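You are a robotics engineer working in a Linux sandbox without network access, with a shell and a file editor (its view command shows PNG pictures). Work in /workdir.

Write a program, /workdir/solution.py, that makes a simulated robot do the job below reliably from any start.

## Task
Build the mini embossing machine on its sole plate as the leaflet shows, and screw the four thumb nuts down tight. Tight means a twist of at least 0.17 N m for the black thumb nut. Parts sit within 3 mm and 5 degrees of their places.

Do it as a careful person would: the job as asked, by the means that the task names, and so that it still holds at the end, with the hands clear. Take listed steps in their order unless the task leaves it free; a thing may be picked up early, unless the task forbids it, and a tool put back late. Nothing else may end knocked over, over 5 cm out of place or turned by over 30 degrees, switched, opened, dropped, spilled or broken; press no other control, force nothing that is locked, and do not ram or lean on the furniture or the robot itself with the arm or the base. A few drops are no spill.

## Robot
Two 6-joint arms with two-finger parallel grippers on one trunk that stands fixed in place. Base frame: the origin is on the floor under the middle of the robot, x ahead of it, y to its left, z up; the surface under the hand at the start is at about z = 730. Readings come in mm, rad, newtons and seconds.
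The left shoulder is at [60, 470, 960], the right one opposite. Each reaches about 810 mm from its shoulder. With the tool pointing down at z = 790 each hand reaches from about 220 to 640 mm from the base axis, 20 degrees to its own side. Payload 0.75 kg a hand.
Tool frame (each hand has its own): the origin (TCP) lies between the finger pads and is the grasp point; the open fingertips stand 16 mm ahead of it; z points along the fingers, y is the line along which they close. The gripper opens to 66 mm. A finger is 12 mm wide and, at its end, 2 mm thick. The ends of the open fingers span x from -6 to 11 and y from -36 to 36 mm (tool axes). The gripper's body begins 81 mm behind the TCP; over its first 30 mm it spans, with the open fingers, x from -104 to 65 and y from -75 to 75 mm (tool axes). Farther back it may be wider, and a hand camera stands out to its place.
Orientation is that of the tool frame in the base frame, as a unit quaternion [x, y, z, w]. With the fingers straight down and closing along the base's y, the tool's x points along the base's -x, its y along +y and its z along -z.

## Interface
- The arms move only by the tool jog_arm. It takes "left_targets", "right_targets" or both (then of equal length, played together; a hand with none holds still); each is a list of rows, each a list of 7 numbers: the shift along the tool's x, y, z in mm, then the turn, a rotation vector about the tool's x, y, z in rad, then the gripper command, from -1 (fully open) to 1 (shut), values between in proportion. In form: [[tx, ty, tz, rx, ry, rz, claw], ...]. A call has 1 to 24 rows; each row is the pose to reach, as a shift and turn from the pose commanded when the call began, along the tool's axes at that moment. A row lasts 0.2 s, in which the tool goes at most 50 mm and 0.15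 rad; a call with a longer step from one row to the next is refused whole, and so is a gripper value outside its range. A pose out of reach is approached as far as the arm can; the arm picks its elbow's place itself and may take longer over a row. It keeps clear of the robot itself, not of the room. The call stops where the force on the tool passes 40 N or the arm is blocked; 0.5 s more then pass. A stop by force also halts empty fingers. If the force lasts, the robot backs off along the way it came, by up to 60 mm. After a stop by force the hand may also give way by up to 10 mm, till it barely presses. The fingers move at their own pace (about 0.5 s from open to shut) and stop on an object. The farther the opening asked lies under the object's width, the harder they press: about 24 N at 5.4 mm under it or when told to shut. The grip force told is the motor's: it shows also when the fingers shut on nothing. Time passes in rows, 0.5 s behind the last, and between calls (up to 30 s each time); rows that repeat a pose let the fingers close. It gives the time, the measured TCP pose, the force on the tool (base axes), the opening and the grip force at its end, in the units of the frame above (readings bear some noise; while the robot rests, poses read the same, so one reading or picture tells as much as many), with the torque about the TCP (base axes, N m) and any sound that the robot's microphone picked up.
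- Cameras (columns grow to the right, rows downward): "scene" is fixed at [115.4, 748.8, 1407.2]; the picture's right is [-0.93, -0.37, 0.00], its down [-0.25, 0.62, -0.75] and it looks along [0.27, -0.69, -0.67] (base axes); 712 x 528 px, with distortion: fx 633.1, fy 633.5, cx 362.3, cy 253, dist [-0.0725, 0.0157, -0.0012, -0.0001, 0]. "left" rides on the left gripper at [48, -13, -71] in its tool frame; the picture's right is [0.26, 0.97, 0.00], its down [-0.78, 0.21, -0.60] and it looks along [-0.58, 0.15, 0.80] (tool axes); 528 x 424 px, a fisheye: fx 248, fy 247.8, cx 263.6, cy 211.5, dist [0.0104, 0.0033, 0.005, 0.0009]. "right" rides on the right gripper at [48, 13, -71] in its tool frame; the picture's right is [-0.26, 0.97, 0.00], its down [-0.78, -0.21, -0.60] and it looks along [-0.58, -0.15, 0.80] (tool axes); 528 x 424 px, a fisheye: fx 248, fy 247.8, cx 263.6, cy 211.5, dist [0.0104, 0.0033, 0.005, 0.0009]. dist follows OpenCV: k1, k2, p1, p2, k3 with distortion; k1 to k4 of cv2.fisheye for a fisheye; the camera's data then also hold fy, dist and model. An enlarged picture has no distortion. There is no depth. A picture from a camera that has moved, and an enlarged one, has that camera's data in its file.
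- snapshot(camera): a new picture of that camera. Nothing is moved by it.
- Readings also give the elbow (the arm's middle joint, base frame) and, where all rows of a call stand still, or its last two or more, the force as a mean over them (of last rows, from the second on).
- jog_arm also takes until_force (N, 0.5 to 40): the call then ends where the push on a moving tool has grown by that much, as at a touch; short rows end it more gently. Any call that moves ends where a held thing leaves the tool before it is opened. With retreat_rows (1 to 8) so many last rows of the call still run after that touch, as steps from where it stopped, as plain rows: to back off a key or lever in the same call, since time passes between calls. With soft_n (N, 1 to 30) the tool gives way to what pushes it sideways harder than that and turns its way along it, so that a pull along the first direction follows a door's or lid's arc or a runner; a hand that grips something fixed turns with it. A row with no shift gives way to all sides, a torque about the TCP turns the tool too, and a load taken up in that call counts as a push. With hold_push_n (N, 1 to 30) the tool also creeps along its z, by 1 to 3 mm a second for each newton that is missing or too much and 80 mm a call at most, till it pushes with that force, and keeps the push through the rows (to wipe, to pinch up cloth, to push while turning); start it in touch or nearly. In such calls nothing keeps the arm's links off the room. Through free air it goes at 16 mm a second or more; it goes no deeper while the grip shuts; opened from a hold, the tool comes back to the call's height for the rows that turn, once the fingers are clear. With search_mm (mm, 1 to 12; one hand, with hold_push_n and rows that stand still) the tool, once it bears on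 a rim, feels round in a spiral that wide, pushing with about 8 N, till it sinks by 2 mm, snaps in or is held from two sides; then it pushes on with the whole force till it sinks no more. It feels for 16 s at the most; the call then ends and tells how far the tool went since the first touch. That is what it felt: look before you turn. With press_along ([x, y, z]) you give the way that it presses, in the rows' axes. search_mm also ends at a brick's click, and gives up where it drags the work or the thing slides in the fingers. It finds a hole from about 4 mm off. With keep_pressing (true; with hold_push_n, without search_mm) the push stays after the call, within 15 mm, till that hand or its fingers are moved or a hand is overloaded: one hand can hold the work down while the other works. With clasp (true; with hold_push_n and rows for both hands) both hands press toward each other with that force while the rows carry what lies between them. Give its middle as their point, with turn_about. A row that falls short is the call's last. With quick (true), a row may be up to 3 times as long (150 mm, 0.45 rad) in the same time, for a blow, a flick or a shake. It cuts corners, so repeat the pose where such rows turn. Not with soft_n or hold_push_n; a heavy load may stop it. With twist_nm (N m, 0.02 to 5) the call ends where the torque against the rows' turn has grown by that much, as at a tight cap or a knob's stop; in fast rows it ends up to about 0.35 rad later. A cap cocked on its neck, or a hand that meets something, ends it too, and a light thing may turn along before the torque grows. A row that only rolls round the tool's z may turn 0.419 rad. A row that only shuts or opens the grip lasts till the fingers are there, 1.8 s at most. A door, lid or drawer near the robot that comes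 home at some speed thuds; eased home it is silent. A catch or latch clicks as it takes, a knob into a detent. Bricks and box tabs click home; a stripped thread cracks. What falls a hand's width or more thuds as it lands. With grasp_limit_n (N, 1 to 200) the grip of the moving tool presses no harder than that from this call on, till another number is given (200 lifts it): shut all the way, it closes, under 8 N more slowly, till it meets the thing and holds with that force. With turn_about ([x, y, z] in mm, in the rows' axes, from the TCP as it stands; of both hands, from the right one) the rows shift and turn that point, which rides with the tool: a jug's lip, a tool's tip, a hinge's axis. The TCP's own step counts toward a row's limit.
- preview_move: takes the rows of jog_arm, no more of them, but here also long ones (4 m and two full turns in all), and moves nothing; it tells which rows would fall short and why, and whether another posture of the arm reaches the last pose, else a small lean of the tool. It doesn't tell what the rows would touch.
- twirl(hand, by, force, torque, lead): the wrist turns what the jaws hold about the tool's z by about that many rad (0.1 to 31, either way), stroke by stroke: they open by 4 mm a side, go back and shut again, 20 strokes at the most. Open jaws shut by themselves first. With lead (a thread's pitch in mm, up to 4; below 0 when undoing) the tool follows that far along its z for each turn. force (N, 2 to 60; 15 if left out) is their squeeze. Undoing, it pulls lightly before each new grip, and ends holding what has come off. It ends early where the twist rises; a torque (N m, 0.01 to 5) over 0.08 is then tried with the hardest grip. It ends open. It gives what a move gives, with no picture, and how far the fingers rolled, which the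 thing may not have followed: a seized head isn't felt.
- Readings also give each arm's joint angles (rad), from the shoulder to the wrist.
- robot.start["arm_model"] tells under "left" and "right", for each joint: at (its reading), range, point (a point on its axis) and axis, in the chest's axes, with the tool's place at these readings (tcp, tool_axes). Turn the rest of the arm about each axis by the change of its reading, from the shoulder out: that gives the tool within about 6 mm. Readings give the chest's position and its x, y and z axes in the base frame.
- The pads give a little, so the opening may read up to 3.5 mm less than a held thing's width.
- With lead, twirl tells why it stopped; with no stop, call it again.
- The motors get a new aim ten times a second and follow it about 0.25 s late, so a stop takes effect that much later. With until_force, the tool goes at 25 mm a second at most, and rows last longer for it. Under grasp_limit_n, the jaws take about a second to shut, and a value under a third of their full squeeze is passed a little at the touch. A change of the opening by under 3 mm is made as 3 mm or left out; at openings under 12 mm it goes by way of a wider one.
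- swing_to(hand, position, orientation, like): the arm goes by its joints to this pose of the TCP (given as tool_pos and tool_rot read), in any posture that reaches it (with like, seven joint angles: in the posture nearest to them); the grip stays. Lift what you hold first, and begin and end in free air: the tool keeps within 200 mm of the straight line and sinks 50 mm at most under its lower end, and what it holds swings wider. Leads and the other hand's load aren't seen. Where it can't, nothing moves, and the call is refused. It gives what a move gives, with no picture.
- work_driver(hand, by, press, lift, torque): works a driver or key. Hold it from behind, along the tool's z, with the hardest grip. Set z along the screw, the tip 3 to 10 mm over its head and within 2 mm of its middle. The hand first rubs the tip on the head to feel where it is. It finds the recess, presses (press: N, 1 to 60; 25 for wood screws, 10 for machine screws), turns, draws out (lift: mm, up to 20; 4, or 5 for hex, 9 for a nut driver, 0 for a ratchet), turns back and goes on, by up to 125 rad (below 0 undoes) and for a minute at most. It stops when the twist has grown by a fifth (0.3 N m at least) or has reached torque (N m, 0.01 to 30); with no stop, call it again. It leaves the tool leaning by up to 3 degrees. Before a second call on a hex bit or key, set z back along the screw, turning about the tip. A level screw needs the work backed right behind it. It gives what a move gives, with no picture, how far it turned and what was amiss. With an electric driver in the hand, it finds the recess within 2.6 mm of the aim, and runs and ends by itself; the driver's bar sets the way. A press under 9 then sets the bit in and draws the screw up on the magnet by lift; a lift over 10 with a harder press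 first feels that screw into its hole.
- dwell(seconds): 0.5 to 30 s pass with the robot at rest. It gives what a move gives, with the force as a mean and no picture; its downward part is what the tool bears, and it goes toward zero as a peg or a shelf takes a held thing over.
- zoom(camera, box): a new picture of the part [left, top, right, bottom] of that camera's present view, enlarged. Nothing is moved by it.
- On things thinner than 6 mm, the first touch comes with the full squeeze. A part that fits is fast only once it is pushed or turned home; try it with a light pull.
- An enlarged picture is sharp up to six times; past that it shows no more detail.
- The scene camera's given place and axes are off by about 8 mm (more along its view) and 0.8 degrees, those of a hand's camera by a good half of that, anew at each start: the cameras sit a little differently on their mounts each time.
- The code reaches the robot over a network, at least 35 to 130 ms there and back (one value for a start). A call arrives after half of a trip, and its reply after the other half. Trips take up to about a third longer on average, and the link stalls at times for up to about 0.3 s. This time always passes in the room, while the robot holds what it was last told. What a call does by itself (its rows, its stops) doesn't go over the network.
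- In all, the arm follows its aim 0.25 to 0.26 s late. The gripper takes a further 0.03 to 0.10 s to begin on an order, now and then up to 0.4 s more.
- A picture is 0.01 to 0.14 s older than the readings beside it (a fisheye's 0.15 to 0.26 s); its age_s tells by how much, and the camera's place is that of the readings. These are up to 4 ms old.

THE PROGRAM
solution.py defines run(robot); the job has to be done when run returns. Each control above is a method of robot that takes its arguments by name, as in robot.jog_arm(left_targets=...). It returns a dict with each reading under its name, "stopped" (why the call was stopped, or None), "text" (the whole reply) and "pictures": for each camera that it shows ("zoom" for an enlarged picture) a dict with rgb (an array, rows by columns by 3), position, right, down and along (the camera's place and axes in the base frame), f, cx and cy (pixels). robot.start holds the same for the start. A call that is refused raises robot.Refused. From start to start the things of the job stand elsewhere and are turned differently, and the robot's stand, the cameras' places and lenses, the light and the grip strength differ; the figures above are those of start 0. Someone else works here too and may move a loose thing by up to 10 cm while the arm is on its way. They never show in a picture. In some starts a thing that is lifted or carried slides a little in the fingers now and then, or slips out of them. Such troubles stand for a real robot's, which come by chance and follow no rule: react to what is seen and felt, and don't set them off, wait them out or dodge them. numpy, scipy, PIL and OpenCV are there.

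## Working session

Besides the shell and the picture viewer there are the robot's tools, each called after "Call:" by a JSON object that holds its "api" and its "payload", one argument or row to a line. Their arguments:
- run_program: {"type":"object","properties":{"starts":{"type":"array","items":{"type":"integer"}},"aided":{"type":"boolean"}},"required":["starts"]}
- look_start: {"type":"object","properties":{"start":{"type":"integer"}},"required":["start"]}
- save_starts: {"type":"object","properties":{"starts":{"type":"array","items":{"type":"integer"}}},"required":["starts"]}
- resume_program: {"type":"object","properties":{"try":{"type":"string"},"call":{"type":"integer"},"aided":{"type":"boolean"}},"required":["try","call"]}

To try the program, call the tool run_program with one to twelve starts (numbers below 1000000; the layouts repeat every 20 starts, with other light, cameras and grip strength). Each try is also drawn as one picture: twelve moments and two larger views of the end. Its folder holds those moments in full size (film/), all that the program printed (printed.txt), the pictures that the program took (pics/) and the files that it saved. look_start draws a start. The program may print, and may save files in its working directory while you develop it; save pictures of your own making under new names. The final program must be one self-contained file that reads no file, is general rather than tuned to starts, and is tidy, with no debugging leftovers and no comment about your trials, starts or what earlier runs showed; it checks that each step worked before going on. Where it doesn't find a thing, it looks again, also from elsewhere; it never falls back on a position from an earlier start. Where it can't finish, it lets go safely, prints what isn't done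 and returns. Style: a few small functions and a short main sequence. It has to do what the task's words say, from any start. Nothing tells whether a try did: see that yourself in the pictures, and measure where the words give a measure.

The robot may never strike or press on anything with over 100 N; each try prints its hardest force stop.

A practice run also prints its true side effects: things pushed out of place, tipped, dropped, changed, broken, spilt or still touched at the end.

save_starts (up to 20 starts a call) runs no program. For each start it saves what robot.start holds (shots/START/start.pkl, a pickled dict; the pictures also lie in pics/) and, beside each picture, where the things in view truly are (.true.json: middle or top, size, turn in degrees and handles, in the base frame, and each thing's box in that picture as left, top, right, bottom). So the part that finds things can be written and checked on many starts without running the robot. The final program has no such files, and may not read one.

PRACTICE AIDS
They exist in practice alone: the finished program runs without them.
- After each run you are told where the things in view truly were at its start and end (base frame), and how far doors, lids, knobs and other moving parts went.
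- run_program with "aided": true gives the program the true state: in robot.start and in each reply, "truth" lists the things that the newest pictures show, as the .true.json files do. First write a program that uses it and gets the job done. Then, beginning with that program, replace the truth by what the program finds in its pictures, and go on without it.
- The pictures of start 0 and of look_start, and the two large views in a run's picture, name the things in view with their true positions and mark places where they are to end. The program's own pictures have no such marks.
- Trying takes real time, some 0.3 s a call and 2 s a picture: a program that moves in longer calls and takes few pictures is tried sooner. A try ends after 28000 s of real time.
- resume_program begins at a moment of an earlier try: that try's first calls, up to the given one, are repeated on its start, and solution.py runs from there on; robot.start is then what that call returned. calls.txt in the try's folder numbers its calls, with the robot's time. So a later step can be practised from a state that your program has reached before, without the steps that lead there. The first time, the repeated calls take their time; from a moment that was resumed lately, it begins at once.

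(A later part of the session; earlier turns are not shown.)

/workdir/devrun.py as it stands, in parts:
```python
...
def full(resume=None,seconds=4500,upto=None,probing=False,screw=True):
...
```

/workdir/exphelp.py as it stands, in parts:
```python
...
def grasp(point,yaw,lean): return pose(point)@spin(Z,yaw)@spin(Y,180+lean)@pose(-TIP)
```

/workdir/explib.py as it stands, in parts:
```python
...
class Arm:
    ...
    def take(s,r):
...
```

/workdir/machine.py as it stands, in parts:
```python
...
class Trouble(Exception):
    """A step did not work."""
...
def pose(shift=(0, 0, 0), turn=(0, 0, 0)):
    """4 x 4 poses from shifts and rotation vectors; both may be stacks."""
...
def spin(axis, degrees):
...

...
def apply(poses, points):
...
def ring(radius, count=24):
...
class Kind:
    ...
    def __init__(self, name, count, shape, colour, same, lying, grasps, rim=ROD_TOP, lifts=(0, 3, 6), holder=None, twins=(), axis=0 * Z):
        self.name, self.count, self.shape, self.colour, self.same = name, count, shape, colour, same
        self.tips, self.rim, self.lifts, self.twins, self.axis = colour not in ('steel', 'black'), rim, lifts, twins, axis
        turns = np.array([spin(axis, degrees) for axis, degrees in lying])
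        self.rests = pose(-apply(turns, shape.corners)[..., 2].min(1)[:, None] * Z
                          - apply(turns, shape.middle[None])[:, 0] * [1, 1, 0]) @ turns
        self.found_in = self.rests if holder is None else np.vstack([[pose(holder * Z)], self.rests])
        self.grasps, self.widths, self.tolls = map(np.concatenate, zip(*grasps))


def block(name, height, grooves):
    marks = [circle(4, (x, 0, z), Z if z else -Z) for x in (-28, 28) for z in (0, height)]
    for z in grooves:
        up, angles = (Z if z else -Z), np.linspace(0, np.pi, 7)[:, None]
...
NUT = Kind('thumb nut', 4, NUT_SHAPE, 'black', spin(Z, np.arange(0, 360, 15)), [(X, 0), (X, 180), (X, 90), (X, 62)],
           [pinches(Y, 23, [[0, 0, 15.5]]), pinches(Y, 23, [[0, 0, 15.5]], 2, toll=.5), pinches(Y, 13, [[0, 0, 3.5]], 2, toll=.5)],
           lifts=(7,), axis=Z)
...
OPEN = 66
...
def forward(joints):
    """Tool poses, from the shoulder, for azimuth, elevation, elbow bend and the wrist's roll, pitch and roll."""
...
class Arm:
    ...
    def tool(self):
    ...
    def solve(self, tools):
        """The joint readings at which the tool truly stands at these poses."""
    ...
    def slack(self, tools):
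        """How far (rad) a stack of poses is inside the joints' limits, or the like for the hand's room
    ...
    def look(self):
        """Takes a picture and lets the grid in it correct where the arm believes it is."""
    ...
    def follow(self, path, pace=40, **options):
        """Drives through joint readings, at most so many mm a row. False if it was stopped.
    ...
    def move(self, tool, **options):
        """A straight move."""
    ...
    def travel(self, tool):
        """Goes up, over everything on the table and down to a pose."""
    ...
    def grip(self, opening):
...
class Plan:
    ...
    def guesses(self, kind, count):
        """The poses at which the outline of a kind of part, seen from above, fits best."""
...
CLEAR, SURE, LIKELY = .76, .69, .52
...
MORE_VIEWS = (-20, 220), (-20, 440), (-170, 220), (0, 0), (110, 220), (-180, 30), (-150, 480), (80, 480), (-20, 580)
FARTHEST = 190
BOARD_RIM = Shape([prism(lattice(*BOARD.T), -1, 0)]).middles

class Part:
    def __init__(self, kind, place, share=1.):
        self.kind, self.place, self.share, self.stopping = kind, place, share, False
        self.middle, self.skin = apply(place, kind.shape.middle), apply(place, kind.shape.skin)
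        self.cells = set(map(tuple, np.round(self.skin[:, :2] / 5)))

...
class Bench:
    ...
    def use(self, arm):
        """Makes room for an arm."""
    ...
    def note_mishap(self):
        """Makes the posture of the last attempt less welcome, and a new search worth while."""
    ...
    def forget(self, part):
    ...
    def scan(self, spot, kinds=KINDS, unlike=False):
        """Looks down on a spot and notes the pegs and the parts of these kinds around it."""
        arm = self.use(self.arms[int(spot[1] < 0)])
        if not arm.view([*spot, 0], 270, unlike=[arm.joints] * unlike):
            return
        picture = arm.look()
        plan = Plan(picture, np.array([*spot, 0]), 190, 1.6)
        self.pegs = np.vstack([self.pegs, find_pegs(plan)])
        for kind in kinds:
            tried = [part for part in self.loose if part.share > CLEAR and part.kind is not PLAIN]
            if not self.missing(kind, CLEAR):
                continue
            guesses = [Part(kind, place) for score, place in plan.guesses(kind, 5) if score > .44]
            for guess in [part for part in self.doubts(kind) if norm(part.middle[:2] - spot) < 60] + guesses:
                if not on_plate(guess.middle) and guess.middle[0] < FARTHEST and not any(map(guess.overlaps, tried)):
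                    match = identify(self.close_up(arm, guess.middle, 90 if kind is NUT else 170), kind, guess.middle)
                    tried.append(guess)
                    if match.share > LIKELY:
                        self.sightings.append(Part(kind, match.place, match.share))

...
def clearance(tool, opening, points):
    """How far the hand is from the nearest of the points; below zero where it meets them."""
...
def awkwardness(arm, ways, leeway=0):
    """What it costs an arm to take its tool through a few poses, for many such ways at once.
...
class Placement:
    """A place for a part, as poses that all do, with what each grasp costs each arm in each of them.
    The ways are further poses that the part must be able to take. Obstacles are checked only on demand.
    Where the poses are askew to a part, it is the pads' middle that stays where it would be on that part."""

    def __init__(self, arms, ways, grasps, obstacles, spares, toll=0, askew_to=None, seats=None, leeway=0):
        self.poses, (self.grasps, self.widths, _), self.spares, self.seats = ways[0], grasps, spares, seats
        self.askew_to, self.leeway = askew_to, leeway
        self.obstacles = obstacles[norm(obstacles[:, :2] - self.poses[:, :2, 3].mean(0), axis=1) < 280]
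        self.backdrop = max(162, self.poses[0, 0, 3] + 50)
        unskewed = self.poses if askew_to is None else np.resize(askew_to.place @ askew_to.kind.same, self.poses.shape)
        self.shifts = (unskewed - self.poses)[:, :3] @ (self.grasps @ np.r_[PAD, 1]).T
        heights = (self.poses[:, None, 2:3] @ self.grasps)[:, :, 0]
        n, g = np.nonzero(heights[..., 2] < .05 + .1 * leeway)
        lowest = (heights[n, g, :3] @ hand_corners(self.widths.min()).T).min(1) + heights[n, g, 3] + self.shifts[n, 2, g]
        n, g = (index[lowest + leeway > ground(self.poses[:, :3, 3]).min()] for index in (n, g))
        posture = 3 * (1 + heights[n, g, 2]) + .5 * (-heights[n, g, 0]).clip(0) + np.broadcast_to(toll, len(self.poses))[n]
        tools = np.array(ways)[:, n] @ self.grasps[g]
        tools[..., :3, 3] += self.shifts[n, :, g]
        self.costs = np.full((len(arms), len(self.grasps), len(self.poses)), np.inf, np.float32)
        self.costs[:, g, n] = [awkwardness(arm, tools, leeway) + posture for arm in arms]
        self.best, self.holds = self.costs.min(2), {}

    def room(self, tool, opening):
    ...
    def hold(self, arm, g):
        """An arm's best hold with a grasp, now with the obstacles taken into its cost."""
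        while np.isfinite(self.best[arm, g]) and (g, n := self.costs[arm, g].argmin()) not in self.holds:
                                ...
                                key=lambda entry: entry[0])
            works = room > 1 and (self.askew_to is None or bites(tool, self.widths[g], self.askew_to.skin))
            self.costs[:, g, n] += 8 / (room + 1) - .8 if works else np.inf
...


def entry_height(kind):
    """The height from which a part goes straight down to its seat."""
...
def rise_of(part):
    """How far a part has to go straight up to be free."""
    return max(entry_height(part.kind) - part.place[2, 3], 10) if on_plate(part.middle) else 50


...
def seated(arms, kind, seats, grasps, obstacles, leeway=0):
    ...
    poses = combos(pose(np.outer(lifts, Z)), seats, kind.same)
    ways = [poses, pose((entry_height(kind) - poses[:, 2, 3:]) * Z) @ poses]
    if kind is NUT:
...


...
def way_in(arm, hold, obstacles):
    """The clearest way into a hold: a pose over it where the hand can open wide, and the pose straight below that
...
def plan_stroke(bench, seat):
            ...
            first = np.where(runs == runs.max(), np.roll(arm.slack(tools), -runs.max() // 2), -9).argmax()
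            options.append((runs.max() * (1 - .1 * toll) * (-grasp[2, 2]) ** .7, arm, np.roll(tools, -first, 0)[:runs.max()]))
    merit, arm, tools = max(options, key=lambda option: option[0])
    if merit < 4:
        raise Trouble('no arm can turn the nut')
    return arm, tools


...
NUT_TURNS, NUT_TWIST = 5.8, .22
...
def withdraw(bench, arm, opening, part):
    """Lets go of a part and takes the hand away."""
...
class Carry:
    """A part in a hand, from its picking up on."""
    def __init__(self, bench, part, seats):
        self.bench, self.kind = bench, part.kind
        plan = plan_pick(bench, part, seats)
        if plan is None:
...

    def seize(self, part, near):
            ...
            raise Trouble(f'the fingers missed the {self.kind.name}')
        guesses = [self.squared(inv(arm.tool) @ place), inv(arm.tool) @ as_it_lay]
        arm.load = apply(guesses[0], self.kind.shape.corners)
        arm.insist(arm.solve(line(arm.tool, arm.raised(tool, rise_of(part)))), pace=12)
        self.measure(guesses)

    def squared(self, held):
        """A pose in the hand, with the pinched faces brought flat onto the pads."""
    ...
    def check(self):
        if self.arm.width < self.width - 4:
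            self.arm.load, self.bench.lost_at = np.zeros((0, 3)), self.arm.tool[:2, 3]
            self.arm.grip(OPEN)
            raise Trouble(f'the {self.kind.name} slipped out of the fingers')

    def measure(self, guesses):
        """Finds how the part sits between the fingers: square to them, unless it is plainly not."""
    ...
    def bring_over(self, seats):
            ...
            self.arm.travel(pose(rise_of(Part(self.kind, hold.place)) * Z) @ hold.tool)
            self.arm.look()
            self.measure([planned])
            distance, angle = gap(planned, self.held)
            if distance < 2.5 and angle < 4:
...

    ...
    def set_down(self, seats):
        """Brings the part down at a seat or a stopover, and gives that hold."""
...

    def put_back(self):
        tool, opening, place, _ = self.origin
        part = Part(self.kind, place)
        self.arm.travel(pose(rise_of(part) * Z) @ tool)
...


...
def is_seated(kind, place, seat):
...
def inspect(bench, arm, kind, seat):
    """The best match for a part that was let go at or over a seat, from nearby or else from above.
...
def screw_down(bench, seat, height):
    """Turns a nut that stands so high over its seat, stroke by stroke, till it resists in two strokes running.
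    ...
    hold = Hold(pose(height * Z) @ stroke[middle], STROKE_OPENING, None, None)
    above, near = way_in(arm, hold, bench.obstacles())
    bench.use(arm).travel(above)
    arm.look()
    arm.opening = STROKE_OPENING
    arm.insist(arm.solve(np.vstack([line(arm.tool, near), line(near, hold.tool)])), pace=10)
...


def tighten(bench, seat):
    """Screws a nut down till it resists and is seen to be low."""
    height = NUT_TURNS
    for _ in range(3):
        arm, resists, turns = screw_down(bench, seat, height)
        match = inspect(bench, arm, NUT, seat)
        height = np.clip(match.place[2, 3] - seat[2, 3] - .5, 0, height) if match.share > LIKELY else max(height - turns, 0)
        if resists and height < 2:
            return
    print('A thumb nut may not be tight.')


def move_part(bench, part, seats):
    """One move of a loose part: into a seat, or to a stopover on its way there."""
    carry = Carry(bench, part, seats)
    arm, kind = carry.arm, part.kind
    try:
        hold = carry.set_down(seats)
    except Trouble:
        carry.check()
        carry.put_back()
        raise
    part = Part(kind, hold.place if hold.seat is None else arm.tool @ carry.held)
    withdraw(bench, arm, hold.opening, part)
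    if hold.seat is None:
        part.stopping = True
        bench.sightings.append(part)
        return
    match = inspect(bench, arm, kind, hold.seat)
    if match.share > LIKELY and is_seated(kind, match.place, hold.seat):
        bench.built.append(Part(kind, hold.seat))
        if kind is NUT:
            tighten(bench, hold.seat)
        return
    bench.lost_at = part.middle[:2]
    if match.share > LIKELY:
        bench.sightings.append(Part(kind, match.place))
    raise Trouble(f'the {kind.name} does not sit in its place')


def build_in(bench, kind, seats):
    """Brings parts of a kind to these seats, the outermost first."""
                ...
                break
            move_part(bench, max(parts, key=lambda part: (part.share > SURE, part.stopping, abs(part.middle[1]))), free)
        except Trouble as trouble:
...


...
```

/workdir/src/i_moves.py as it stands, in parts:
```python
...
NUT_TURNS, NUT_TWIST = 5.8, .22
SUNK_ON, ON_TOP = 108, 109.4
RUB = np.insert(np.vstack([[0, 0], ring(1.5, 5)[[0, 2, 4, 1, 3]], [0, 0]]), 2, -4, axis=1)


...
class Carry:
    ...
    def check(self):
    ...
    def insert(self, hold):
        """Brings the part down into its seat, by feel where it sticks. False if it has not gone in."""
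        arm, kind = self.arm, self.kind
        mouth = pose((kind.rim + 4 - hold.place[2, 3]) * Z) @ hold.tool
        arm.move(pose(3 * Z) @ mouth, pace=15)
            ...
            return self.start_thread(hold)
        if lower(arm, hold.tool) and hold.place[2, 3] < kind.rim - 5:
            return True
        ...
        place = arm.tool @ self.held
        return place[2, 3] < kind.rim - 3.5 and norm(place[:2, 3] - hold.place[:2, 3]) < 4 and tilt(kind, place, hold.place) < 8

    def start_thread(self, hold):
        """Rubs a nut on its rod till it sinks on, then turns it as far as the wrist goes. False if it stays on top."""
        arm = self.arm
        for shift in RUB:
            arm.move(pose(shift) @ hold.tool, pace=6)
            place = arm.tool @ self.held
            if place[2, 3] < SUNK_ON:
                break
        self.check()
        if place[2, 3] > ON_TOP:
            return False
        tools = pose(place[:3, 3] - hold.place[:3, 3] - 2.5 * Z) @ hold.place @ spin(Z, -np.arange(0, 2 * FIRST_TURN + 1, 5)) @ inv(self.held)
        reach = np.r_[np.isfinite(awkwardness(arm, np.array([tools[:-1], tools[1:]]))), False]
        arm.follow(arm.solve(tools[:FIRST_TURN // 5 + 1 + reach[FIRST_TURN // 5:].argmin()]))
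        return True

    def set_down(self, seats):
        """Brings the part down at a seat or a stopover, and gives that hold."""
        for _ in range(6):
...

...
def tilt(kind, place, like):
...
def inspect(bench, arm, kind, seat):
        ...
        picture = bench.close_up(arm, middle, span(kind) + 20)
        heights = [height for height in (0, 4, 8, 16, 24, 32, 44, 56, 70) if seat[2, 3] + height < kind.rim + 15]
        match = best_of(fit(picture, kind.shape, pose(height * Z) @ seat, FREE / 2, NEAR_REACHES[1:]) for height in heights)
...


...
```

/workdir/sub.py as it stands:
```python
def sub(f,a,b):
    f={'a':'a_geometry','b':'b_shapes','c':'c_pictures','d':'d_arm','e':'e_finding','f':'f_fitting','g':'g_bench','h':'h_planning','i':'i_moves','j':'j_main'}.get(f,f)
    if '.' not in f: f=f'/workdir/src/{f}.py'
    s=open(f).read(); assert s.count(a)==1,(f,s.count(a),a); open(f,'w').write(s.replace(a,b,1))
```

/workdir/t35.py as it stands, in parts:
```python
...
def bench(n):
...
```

```bash
cd /workdir; r(){ awk -F'[][ ]' -v a=$2 -v b=$3 '$2>=a && $2<=b' runs/$1/log.txt | cut -c1-170; echo; }; r 027_start63 455 474; r 027_start69 245 256;  r 027_start69 440 451
```

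```text
[455 t=613]    jog l 2 tip [-12.4  47.  133.3] lean 29 w 12.8 F [ 10.  -16.6  -3. ] M [ 0.15 -0.01  0.07] 
[456 t=614]    jog l 4 tip [-14.3  46.9 124.5] lean 29 w 12.8 F [-2.1  3.4  3.8] M [0.1  0.12 0.07] 
[457 t=616]    jog l 6 tip [-13.5  46.3 106.8] lean 29 w 12.8 F [ 2.5 -3.7  4.5] M [0.22 0.21 0.17] 
[458 t=618]    jog l 5 tip [-13.   45.6  92.4] lean 30 w 12.8 F [ 3.5 -7.9  6.3] M [ 0.22 -0.05  0.13] 
[459 t=619]    jog l 2 tip [-12.9  45.3  92.5] lean 29 w 12.8 F [-11.6  18.3   3.3] M [-0.12 -0.35 -0.05] 
[459 t=619]  lower True [-0.1 -1.   1.7]
[459 t=619]  insert True [ 0.1 -0.9  1.8 -0.  -0.3  0.1]
[460 t=620]    jog l 1 tip [-13.8  45.3  89. ] lean 29 w 18.7 F [-10.2  16.2   0.9] M [-0.08 -0.16 -0.07] 
[461 t=622]    jog l 6 tip [-20.5  46.5 134.5] lean 29 w 18.7 F [ 0.4  1.2 -7.1] M [-0.17 -0.19 -0.11] 
[462 t=623]    jog l 1 tip [-21.   45.6 135.8] lean 29 w 65.5 F [ 4.9 -8.9 -4.3] M [0.14 0.16 0.1 ] 
[464 t=623]  inspect [ 0.6 -0.5  0.   0.5 -2.6  0.5] share 0.88
[464 t=623] [checkpoint : call 464, t=623]
[464 t=623] PICK orange bearing block [-87. 191.  12.] share 0.90 tilt 0 ('left', 'lean', 8, 'w', 14.0, 'open', 32.0, 'cost', 6.3, 'stop', 'skew', 0)
[465 t=627]    jog l 6 tip [-85.5 190.7 147.5] lean 8 w 65.5 F [ 10.3 -12.9  -1. ] M [0.25 0.12 0.05] 
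[466 t=629]    jog l 4 tip [-88.  188.5  65.3] lean 8 w 65.5 F [ 2.2 -1.   4.6] M [0.19 0.21 0.02] 
[468 t=629]  confirm [ 1.9 -1.1  0.2 -0.  -0.9  0.2] share 0.89
[469 t=631]    jog l 3 tip [-86.1 188.9  38.9] lean 8 w 31.7 F [ 2.4 -1.7  5.1] M [0.21 0.22 0.05] 
[470 t=632]    jog l 5 tip [-82.8 188.4  15.2] lean 9 w 31.7 F [-1.5  0.6  4.9] M [0.19 0.24 0.09] 
[471 t=633]    jog l 2 tip [-84.4 189.6  13.1] lean 8 w 31.7 F [-2.2  3.1  2.9] M [-0.19 -0.2  -0.12] 
[472 t=634]    jog l 1 tip [-85.5 190.4  12.3] lean 8 w 13.3 F [-5.6  7.8  3.9] M [-0.22 -0.28 -0.04] 
[473 t=637]    jog l 6 tip [-86.4 190.1  60.3] lean 8 w 0.0 F [-2.2  2.3 -1.1] M [-0.14 -0.16 -0.06] stopped in row 5 (left hand): the held thing left the tool; the comma
[474 t=638]    jog l 1 tip [-86.1 190.   60.4] lean 8 w 65.9 F [-1.7  1.2  0.3] M [ 0.01 -0.1  -0.02] 
[474 t=638] SAY Trying again: the orange bearing block slipped out of the fingers.
[474 t=638] scan [-90. 190.] orange bearing block

[245 t=312]    jog l 23 tip [-117.   324.6  145.9] lean 1 w 64.1 F [13.2 -5.5 -1.6] M [ 0.16  0.21 -0.1 ] 
[246 t=313]    jog l 4 tip [-116.5  324.3   80.2] lean 1 w 64.1 F [ 3.8 -0.8  5.8] M [0.06 0.33 0.01] 
[248 t=313]  confirm [-0.5  0.7  0.2 -0.  -0.   0.1] share 0.90
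[249 t=315]    jog l 3 tip [-115.6  323.7   55.7] lean 0 w 64.1 F [-1.5  2.5  3.8] M [-0.03 -0.06 -0.04] 
[250 t=316]    jog l 2 tip [-116.8  323.8   54.8] lean 0 w 64.1 F [ 2.7 -0.9  5.3] M [0.05 0.13 0.02] 
[251 t=317]    jog l 2 tip [-118.8  325.9   53.7] lean 1 w 64.1 F [-6.5  1.7  2.1] M [-0.19 -0.31  0.09] 
[252 t=319]    jog l 5 tip [-115.5  325.5   29.8] lean 0 w 64.1 F [ 2.6 -0.3  5.7] M [0.07 0.3  0.04] 
[253 t=320]    jog l 2 tip [-116.9  325.1   28.6] lean 0 w 64.1 F [ 6.4 -2.4  0.7] M [0.07 0.32 0.05] 
[254 t=321]    jog l 1 tip [-117.1  325.1   28.5] lean 0 w 55.1 F [ 4.1 -2.   0.7] M [ 0.26  0.05 -0.07] 
[255 t=323]    jog l 6 tip [-117.5  326.1   76.8] lean 1 w 0.0 F [-1.1  0.9 -0.5] M [-0.05  0.07  0.02] stopped in row 6 (left hand): the held thing left the tool; the co
[256 t=324]    jog l 1 tip [-117.8  325.6   76.8] lean 1 w 66.1 F [ 0.4 -0.2  0.6] M [ 0.07 -0.12 -0.06] 
[256 t=324] SAY Trying again: the feed bed slipped out of the fingers.
[256 t=324] scan [-116.  325.] feed bed

[440 t=572]    jog r 4 tip [ -96.9 -179.    76.3] lean 38 w 66.1 F [ 1.  -0.6  4. ] M [0.19 0.26 0.19] 
[442 t=572]  confirm [ 0.4 -1.   0.9 -0.2 -0.   0.2] share 0.94
[443 t=575]    jog r 3 tip [ -98.5 -179.4   50.6] lean 38 w 22.3 F [ 0.2 -1.   4.8] M [0.15 0.15 0.11] 
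[444 t=576]    jog r 2 tip [-100.4 -179.8   49.2] lean 38 w 22.3 F [ 4.2  1.3 -0.3] M [ 0.05 -0.04 -0.08] 
[445 t=577]    jog r 5 tip [-100.9 -174.2   28.7] lean 38 w 22.3 F [-8.1 -4.9  5.8] M [0.14 0.22 0.3 ] 
[446 t=578]    jog r 2 tip [-100.8 -174.5   27.8] lean 38 w 22.3 F [-8.9 -4.5  5.5] M [0.07 0.08 0.13] 
[447 t=580]    jog r 1 tip [ -99.3 -173.9   28.2] lean 38 w 11.0 F [-3.7 -1.8  4.5] M [0.15 0.22 0.27] 
[448 t=581]    jog r 6 tip [-102.4 -176.2   73.1] lean 37 w 11.0 F [ 0.1  1.  -8.2] M [-0.22 -0.25 -0.21] 
[449 t=581]  held [-0.4 -0.8  0.4 -0.2 -0.   0.3] share 0.91
[449 t=581] PUT (array([ 0.,  0., 96.]), 'lean', 37, 'seat')
[450 t=584]    jog r 9 tip [ -73.5 -140.6  160.4] lean 37 w 0.0 F [-0.7 -0.1 -1.3] M [ 0.11 -0.2  -0.2 ] stopped in row 4 (right hand): the held thing left the tool; the 
[451 t=585]    jog r 1 tip [ -73.9 -140.1  160.6] lean 37 w 66.1 F [7.4 2.6 1.4] M [-0.08  0.19  0.22] 
[451 t=585] SAY Trying again: the hood slipped out of the fingers.
[451 t=585] scan [ -73. -149.] hood
```

```bash
cd /workdir; cp -r src tmp/src_v027; cat > tmp/e1.py <<'EOF'
from sub import sub
# 1 level
sub('b',"""        self.grasps, self.widths, self.tolls = map(np.concatenate, zip(*grasps))
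""","""        self.grasps, self.widths, self.tolls = map(np.concatenate, zip(*grasps))

    def level(self, places):
        \"\"\"How high poses of the part are, whichever way up it is where both look the same.\"\"\"
        return (places[..., None, :, :] @ self.same)[..., 2, 3].min(-1)
""")
sub('h',"entry_height(part.kind) - part.place[2, 3], 10)","entry_height(part.kind) - part.kind.level(part.place), 10)")
sub('h',"pose((entry_height(kind) - poses[:, 2, 3:]) * Z) @ poses]","pose(np.outer(entry_height(kind) - kind.level(poses), Z)) @ poses]")
sub('i',"mouth = pose((kind.rim + 4 - hold.place[2, 3]) * Z)","mouth = pose((kind.rim + 4 - kind.level(hold.place)) * Z)")
sub('i',"and hold.place[2, 3] < kind.rim - 5:","and kind.level(hold.place) < kind.rim - 5:")
sub('i',"return place[2, 3] < kind.rim - 3.5 and norm(place[:2, 3] - hold.place[:2, 3]) < 4 and tilt(kind, place, hold.place) < 8",
"return kind.level(place) < kind.rim - 3.5 and norm(place[:2, 3] - hold.place[:2, 3]) < 4 and tilt(kind, place, hold.place) < 8")
sub('i',"if seat[2, 3] + height < kind.rim + 15]","if kind.level(seat) + height < kind.rim + 15]")
# 4 obstacles along the turn
sub('h',"""    The ways are further poses that the part must be able to take. Obstacles are checked only on demand.""",
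"""    The ways are these poses, the same raised, and any others that the part must take. Obstacles are checked only on demand.""")
sub('h',"        self.askew_to, self.leeway = askew_to, leeway\n","        self.askew_to, self.leeway, self.others = askew_to, leeway, ways[2:]\n")
sub('h',"""            works = room > 1 and (self""","""            room = min([room] + [self.room(way[n] @ self.grasps[g], opening) for way in self.others if room > 1])
            works = room > 1 and (self""")
# 3 thread
sub('i',"""SUNK_ON, ON_TOP = 108, 109.4
RUB = np.insert(np.vstack([[0, 0], ring(1.5, 5)[[0, 2, 4, 1, 3]], [0, 0]]), 2, -4, axis=1)
""","""WOBBLE = np.insert(np.vstack([[0, 0], ring(1.3, 5)[[0, 2, 4, 1, 3]]]), 2, -4, axis=1)
""")
s=open('src/i_moves.py').read()
a=s.index("    def start_thread"); b=s.index("    def set_down")
s=s[:a]+'''    def start_thread(self, hold):
        """Touches a nut down on its rod, turns it to and fro till it sinks on, and then forward. False if it stays on top."""
        arm, obstacles = self.arm, self.bench.obstacles()
        tools = hold.place @ spin(Z, -np.arange(0, 2 * FIRST_TURN + 1, 5)) @ inv(self.held)
        free = np.isfinite(awkwardness(arm, np.array([tools[:-1], tools[1:]])))
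        free &= [clearance(tool, hold.opening, obstacles) > 2 for tool in tools[1:]]
        tools = tools[:FIRST_TURN // 5 + 1 + np.r_[free[FIRST_TURN // 5:], False].argmin()]
        arm.move(pose((2.8, 0, -4)) @ tools[0], pace=6)
        sunk = np.clip((arm.tool @ self.held)[2, 3] - 1.5, ROD_TOP - 2, ROD_TOP - .4)
        for shift in WOBBLE:
            arm.follow(arm.solve(pose(shift) @ np.vstack([tools[:9], tools[7::-1]])))
            self.check()
            place = arm.tool @ self.held
            if place[2, 3] < sunk:
                return arm.follow(arm.solve(pose(place[:3, 3] - hold.place[:3, 3] - 2 * Z) @ tools))
        return False

'''+s[b:]
open('src/i_moves.py','w').write(s)
EOF
python3 tmp/e1.py; grep -n "hold.opening" src/*.py | head; grep -n 'THREAD' runs/027*/log.txt | cut -c6-120 | head -50
```

```text
src/h_planning.py:208:        return arm.slack(way[:-6]).min() > 0, min(3, *(clearance(tool, hold.opening, obstacles) for tool in way))
src/i_moves.py:74:        self.origin = Hold(shift @ hold.tool, hold.opening, shift @ hold.place, None)
src/i_moves.py:152:        free &= [clearance(tool, hold.opening, obstacles) > 2 for tool in tools[1:]]
src/i_moves.py:273:    withdraw(bench, arm, hold.opening, part)
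027_start63/log.txt:575:[617 t=846]  THREAD True [ 24.4 -38.7 119.9]
027_start63/log.txt:618:[661 t=902]  THREAD True [ 30.   46.1 108.1]
027_start63/log.txt:788:[847 t=1276]  THREAD True [ 29.1 -52.4 112.6]
027_start63/log.txt:849:[925 t=1387]  THREAD False [ 41.9 -56.8 119.8]
027_start63/log.txt:870:[944 t=1410]  THREAD False [ 42.1 -56.3 119.2]
027_start63/log.txt:891:[963 t=1433]  THREAD False [ 29.3 -39.2 119.9]
027_start63/log.txt:912:[982 t=1453]  THREAD False [ 32.7 -45.5 119.5]
027_start63/log.txt:940:[1008 t=1477]  THREAD True [ 28.2 -45.3 102.6]
027_start63/log.txt:1091:[1167 t=1801]  THREAD True [-26.6 -45.3 105.7]
027_start63/log.txt:1250:[1339 t=2118]  THREAD True [-27.2  46.5 106.3]
027_start68/log.txt:783:[901 t=1202]  THREAD True [ 31.5 -48.3 109.1]
027_start68/log.txt:836:[961 t=1275]  THREAD True [ 32.6 -47.5 109.2]
027_start68/log.txt:871:[999 t=1323]  THREAD True [ 29.3 -47.  107.1]
027_start68/log.txt:983:[1123 t=1568]  THREAD True [ 30.   45.7 107.2]
027_start68/log.txt:1105:[1255 t=1810]  THREAD False [-26.6 -43.9 110.1]
027_start68/log.txt:1128:[1276 t=1835]  THREAD True [-26.6 -45.8 108.2]
027_start68/log.txt:1274:[1433 t=2138]  THREAD True [-27.7  46.7 105.7]
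027_start69/log.txt:498:[537 t=692]  THREAD True [ 28.1  42.5 107.6]
027_start69/log.txt:636:[687 t=1010]  THREAD True [ 28.9 -44.7 108. ]
027_start69/log.txt:786:[849 t=1355]  THREAD True [-26.5 -45.4 107.2]
027_start69/log.txt:896:[971 t=1618]  THREAD True [-26.   47.  107.9]
027_start72/log.txt:526:[593 t=802]  THREAD True [ 29.1 -46.3 107.4]
027_start72/log.txt:649:[726 t=1050]  THREAD True [ 28.5  46.7 107.8]
027_start72/log.txt:778:[867 t=1339]  THREAD True [-28.1 -45.2 107.2]
027_start72/log.txt:891:[992 t=1579]  THREAD True [-26.4  47.6 108.9]
027_start73/log.txt:509:[543 t=729]  THREAD True [ 29.2 -45.1 108.1]
027_start73/log.txt:657:[701 t=1056]  THREAD True [ 28.1  45.4 107.4]
027_start73/log.txt:770:[826 t=1339]  THREAD True [-26.2 -45.3 108. ]
027_start73/log.txt:883:[955 t=1630]  THREAD True [-27.3  46.8 107.9]
027_start79/log.txt:465:[508 t=670]  THREAD True [ 29.7 -45.2 107.8]
027_start79/log.txt:600:[655 t=961]  THREAD True [ 28.8  46.9 108.2]
027_start79/log.txt:731:[798 t=1260]  THREAD True [-27.1 -45.6 107.3]
027_start79/log.txt:850:[929 t=1524]  THREAD True [-26.6  46.6 108.5]
```

```bash
cd /workdir; cat > tmp/e2.py <<'EOF'
from sub import sub
sub('i',"""                return arm.follow(arm.solve(pose(place[:3, 3] - hold.place[:3, 3] - 2 * Z) @ tools))
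""","""                arm.follow(arm.solve(pose(place[:3, 3] - hold.place[:3, 3] - 2 * Z) @ tools))
                return True
""")
sub('i',"""        self.bench, self.kind = bench, part.kind
""","""        self.bench, self.kind, self.seat = bench, part.kind, None
""")
sub('i',"""        guesses = [self.squared(inv(arm.tool) @ place), inv(arm.tool) @ as_it_lay]
        arm.load = apply(guesses[0], self.kind.shape.corners)
""","""        guesses = [self.squared(inv(arm.tool) @ place), inv(arm.tool) @ as_it_lay]
        self.held, arm.load = guesses[0], apply(guesses[0], self.kind.shape.corners)
""")
sub('i',"""            self.arm.load, self.bench.lost_at = np.zeros((0, 3)), self.arm.tool[:2, 3]
            self.arm.grip(OPEN)
""","""            self.bench.lost_at = self.arm.tool[:2, 3]
            withdraw(self.bench, self.arm, min(self.width + 6, OPEN), Part(self.kind, self.arm.tool @ self.held))
""")
sub('i',"""            self.arm.look()
            self.measure([planned])
""","""            self.check()
            self.seat = hold.seat
            self.arm.look()
            self.measure([planned])
""")
sub('i',"""    def put_back(self):
        tool, opening""","""    def put_back(self):
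        self.check()
        tool, opening""")
s=open('src/i_moves.py').read()
a=s.index("def tighten("); b=s.index("def build_in")
s=s[:a]+'''def tighten(bench, seat):
    """Screws a nut down till it resists and is seen to be low."""
    height = NUT_TURNS
    for _ in range(5):
        try:
            arm, resists, turns = screw_down(bench, seat, height)
            match = inspect(bench, arm, NUT, seat)
            height = np.clip(match.place[2, 3] - seat[2, 3] - .5, 0, height) if match.share > LIKELY else max(height - turns, 0)
            if resists and height < 2:
                return
        except Trouble as trouble:
            print(f'Trying again: {trouble}.')
        bench.note_mishap()
    print('A thumb nut is not tight.')


def check_seat(bench, arm, kind, seat):
    """Notes a part that was let go over a seat as built in, or else as a part to be taken anew."""
    match = inspect(bench, arm, kind, seat)
    bench.forget(Part(kind, seat))
    if match.share < LIKELY or not is_seated(kind, match.place, seat):
        bench.sightings += [Part(kind, match.place, match.share, halfway=True)] * int(match.share > LIKELY)
        raise Trouble(f'the {kind.name} does not sit in its place')
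    bench.built.append(Part(kind, seat))
    if kind is NUT:
        tighten(bench, seat)


def move_part(bench, part, seats):
    """One move of a loose part: into a seat, or to a stopover on its way there. A part lost over a seat may have dropped into it."""
    carry = Carry(bench, part, seats)
    arm, kind = carry.arm, part.kind
    try:
        hold = carry.set_down(seats)
    except Trouble:
        if not arm.opening:
            carry.put_back()
        elif carry.seat is not None:
            return check_seat(bench, arm, kind, carry.seat)
        raise
    part = Part(kind, hold.place if hold.seat is None else arm.tool @ carry.held, halfway=True)
    withdraw(bench, arm, hold.opening, part)
    if hold.seat is None:
        bench.sightings.append(part)
    else:
        check_seat(bench, arm, kind, hold.seat)


'''+s[b:]
s=s.replace("(part.share > SURE, part.stopping, abs(part.middle[1]))","(part.halfway, part.share > SURE, abs(part.middle[1]))")
open('src/i_moves.py','w').write(s)
sub('i',"""    above, near = way_in(arm, hold, bench.obstacles())
    bench.use(arm).travel(above)
""","""    above, near = way_in(arm, hold, bench.obstacles())
    bench.attempt = arm, stroke[middle]
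    bench.use(arm).travel(above)
""")
sub('g',"""    def __init__(self, kind, place, share=1.):
        self.kind, self.place, self.share, self.stopping = kind, place, share, False
""","""    \"\"\"A part at a pose, with the share of its edges that a picture bore out. Halfway, it is on its way to a seat.\"\"\"

    def __init__(self, kind, place, share=1., halfway=False):
        self.kind, self.place, self.share, self.halfway = kind, place, share, halfway
""")
sub('g',"FARTHEST = 190\n","FARTHEST = 190, 590\n")
sub('g',"guess.middle[0] < FARTHEST and","(abs(guess.middle[:2]) < FARTHEST).all() and")
sub('h',"""            options.append((runs.max() * (1 - .1 * toll) * (-grasp[2, 2]) ** .7, arm, np.roll(tools, -first, 0)[:runs.max()]))
    merit, arm, tools = max(options, key=lambda option: option[0])
    if merit < 4:
""","""            cost = awkwardness(arm, tools[None, [(first + runs.max() // 2) % 72]])[0] + toll
            options.append((runs.max() * np.exp(-cost / 10) * (-grasp[2, 2]) ** .7, arm, np.roll(tools, -first, 0)[:runs.max()]))
    _, arm, tools = max(options, key=lambda option: option[0])
    if len(tools) < 5:
""")
EOF
python3 tmp/e2.py; grep -n "stopping" -r src *.py | grep -v machine.py; python3 dev.py; export OPENBLAS_NUM_THREADS=1; (timeout 500 python3 mock.py 3 18 6 > tmp/mk1.txt 2>&1 &) ; timeout 500 python3 mock.py 17 8 4; cat tmp/mk1.txt
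```

```text
Traceback (most recent call last):
  File "/workdir/mock.py", line 46, in <module>
    m.run(R); m.Bench=Bench; print(n,'built',len(b.built),'moves',R.moves,'calls',R.n,'sim',round(R.t),'cpu',round(time.time()-t),{k:(len(v),min(v)) for k,v in R.bad.items()},flush=True)
    ~~~~~^^^
  File "/workdir/machine.py", line 1594, in run
    build_in(bench, kind, seats)
    ~~~~~~~~^^^^^^^^^^^^^^^^^^^^
  File "/workdir/machine.py", line 1582, in build_in
    move_part(bench, max(parts, key=lambda part: (part.halfway, part.share > SURE, abs(part.middle[1]))), free)
    ~~~~~~~~~^^^^^^^^^^^^^^^^^^^^^^^^^^^^^^^^^^^^^^^^^^^^^^^^^^^^^^^^^^^^^^^^^^^^^^^^^^^^^^^^^^^^^^^^^^^^^^^^^^
  File "/workdir/machine.py", line 1569, in move_part
    check_seat(bench, arm, kind, hold.seat)
    ~~~~~~~~~~^^^^^^^^^^^^^^^^^^^^^^^^^^^^^
  File "/workdir/machine.py", line 1549, in check_seat
    tighten(bench, seat)
    ~~~~~~~^^^^^^^^^^^^^
  File "/workdir/machine.py", line 1529, in tighten
    arm, resists, turns = screw_down(bench, seat, height)
                          ~~~~~~~~~~^^^^^^^^^^^^^^^^^^^^^
  File "/workdir/mock.py", line 38, in screw
    def screw(*a): R.strokes=0; R.want=22.6; R.tag='screw'; R.nut=True; return sd(*a)
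                                                                               ~~^^^^
  File "/workdir/machine.py", line 1497, in screw_down
    arm, stroke = plan_stroke(bench, seat)
                  ~~~~~~~~~~~^^^^^^^^^^^^^
  File "/workdir/machine.py", line 1264, in plan_stroke
    cost = awkwardness(arm, tools[None, [(first + runs.max() // 2) % 72]])[0] + toll
           ~~~~~~~~~~~^^^^^^^^^^^^^^^^^^^^^^^^^^^^^^^^^^^^^^^^^^^^^^^^^^^^
  File "/workdir/machine.py", line 1072, in awkwardness
    smooth = abs(np.diff(joints, axis=0)).max((0, -1)) < 1.2
             ~~~~~~~~~~~~~~~~~~~~~~~~~~~~~~~~^^^^^^^^^
ValueError: zero-size array to reduction operation maximum which has no identity
```

```bash
cd /workdir; cat > tmp/e3.py <<'EOF'
from sub import sub
sub('h',"""            good = np.isfinite(awkwardness(arm, np.array([tools, np.roll(tools, -1, 0), pose(30 * Z) @ tools]))) & (arm.slack(tools) > .04)
""","""            costs = awkwardness(arm, np.array([tools, np.roll(tools, -1, 0), pose(30 * Z) @ tools])) + toll
            good = np.isfinite(costs) & (arm.slack(tools) > .04)
""")
sub('h',"""            cost = awkwardness(arm, tools[None, [(first + runs.max() // 2) % 72]])[0] + toll
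            options.append((runs.max() * np.exp(-cost / 10) * (-grasp[2, 2]) ** .7, arm, np.roll(tools, -first, 0)[:runs.max()]))
""","""            merit = runs.max() * np.exp(-costs[(first + runs.max() // 2) % 72] / 10) * (-grasp[2, 2]) ** .7
            options.append((merit, arm, np.roll(tools, -first, 0)[:runs.max()]))
""")
EOF
python3 tmp/e3.py; python3 dev.py; export OPENBLAS_NUM_THREADS=1; (timeout 500 python3 mock.py 3 18 6 > tmp/mk1.txt 2>&1 &) ; timeout 500 python3 mock.py 17 8 4; sleep 5; cat tmp/mk1.txt
```

```text
17 built 15 moves 17 calls 357 sim 727 cpu 23 {'feed b hand': (4, -1.5)}
8 built 15 moves 18 calls 368 sim 724 cpu 32 {}
4 built 15 moves 19 calls 391 sim 792 cpu 45 {'feed b hand': (2, -1.9)}
3 built 15 moves 19 calls 388 sim 773 cpu 34 {'feed b hand': (2, -1.7), 'thumb  limit4': (4, -0.06), 'screw limit4': (1, -0.09)}
18 built 15 moves 19 calls 390 sim 789 cpu 48 {'feed b hand': (4, -1.5)}
6 built 15 moves 16 calls 347 sim 723 cpu 22 {'feed b hand': (4, -1.5)}
~~~~~^^^
  File "/workdir/machine.py", line 1594, in run
    for kind, seats in LEAFLET:
        ^^^^^^^^^^^^^^^^^^^^^^^
  File "/workdir/machine.py", line 1582, in build_in
    break
  File "/workdir/machine.py", line 1569, in move_part
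    else:
        ^
  File "/workdir/machine.py", line 1549, in check_seat
    if kind is NUT:
        ^^^^^^^^^^^
  File "/workdir/machine.py", line 1529, in tighten
    try:
    
  File "/workdir/mock.py", line 38, in screw
    def screw(*a): R.strokes=0; R.want=22.6; R.tag='screw'; R.nut=True; return sd(*a)
                                                                               ~~^^^^
  File "/workdir/machine.py", line 1497, in screw_down
    Gives the arm, whether the nut resisted, and the turns made."""
                  ^^^^^^^^^^^^^^^^^^^^^^^^
  File "/workdir/machine.py", line 1264, in plan_stroke
    first = np.where(runs == runs.max(), np.roll(arm.slack(tools), -runs.max() // 2), -9).argmax()
           ^^^^^^^^^^^^^^^^^^^^^^^^^^^^^^^^^^^^^^^^^^^^^^^^^^^^^^^^^^^^^^^
  File "/workdir/machine.py", line 1072, in awkwardness
    smooth = abs(np.diff(joints, axis=0)).max((0, -1)) < 1.2
             ~~~~~~~~~~~~~~~~~~~~~~~~~~~~~~~~^^^^^^^^^
    return umr_maximum(a, axis, None, out, keepdims, initial, where)
ValueError: zero-size array to reduction operation maximum which has no identity
```

```bash
cd /workdir; for d in runs/027*; do echo $d $(grep -h 'real\|sim' $d/printed.txt | tr '\n' ' '); done; df -h /workdir | tail -1; du -sh runs; cat > solution.py <<'EOF'
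import sys; sys.path.insert(0,'/workdir')
from devrun import *
run=full(seconds=9000)
EOF
```

```text
runs/027_start63 sim 2380 real 4339 cpu 122
runs/027_start66 sim 918 real 1039 cpu 160
runs/027_start68 sim 2360 real 4190 cpu 163
runs/027_start69 sim 1868 real 3450 cpu 69
runs/027_start72 sim 1813 real 3051 cpu 89
runs/027_start73 sim 1861 real 3591 cpu 80
runs/027_start77 sim 845 real 949 cpu 135
runs/027_start79 sim 1774 real 3165 cpu 65
/dev/vda        252G  8.1G   74G  10% /
6.6G	runs
```

```bash
cd /workdir; export OPENBLAS_NUM_THREADS=1; python3 - <<'EOF'
import subprocess,resource
print(subprocess.run(['python3','mock.py','18'],capture_output=True,text=True).stdout)
print(resource.getrusage(resource.RUSAGE_CHILDREN).ru_maxrss/1024)
EOF
free -m
```

```text
18 built 15 moves 19 calls 390 sim 789 cpu 49 {'feed b hand': (4, -1.5)}

394.45703125
               total        used        free      shared  buff/cache   available
Mem:            3984         373        3459          13         414        3611
Swap:              0           0           0
```

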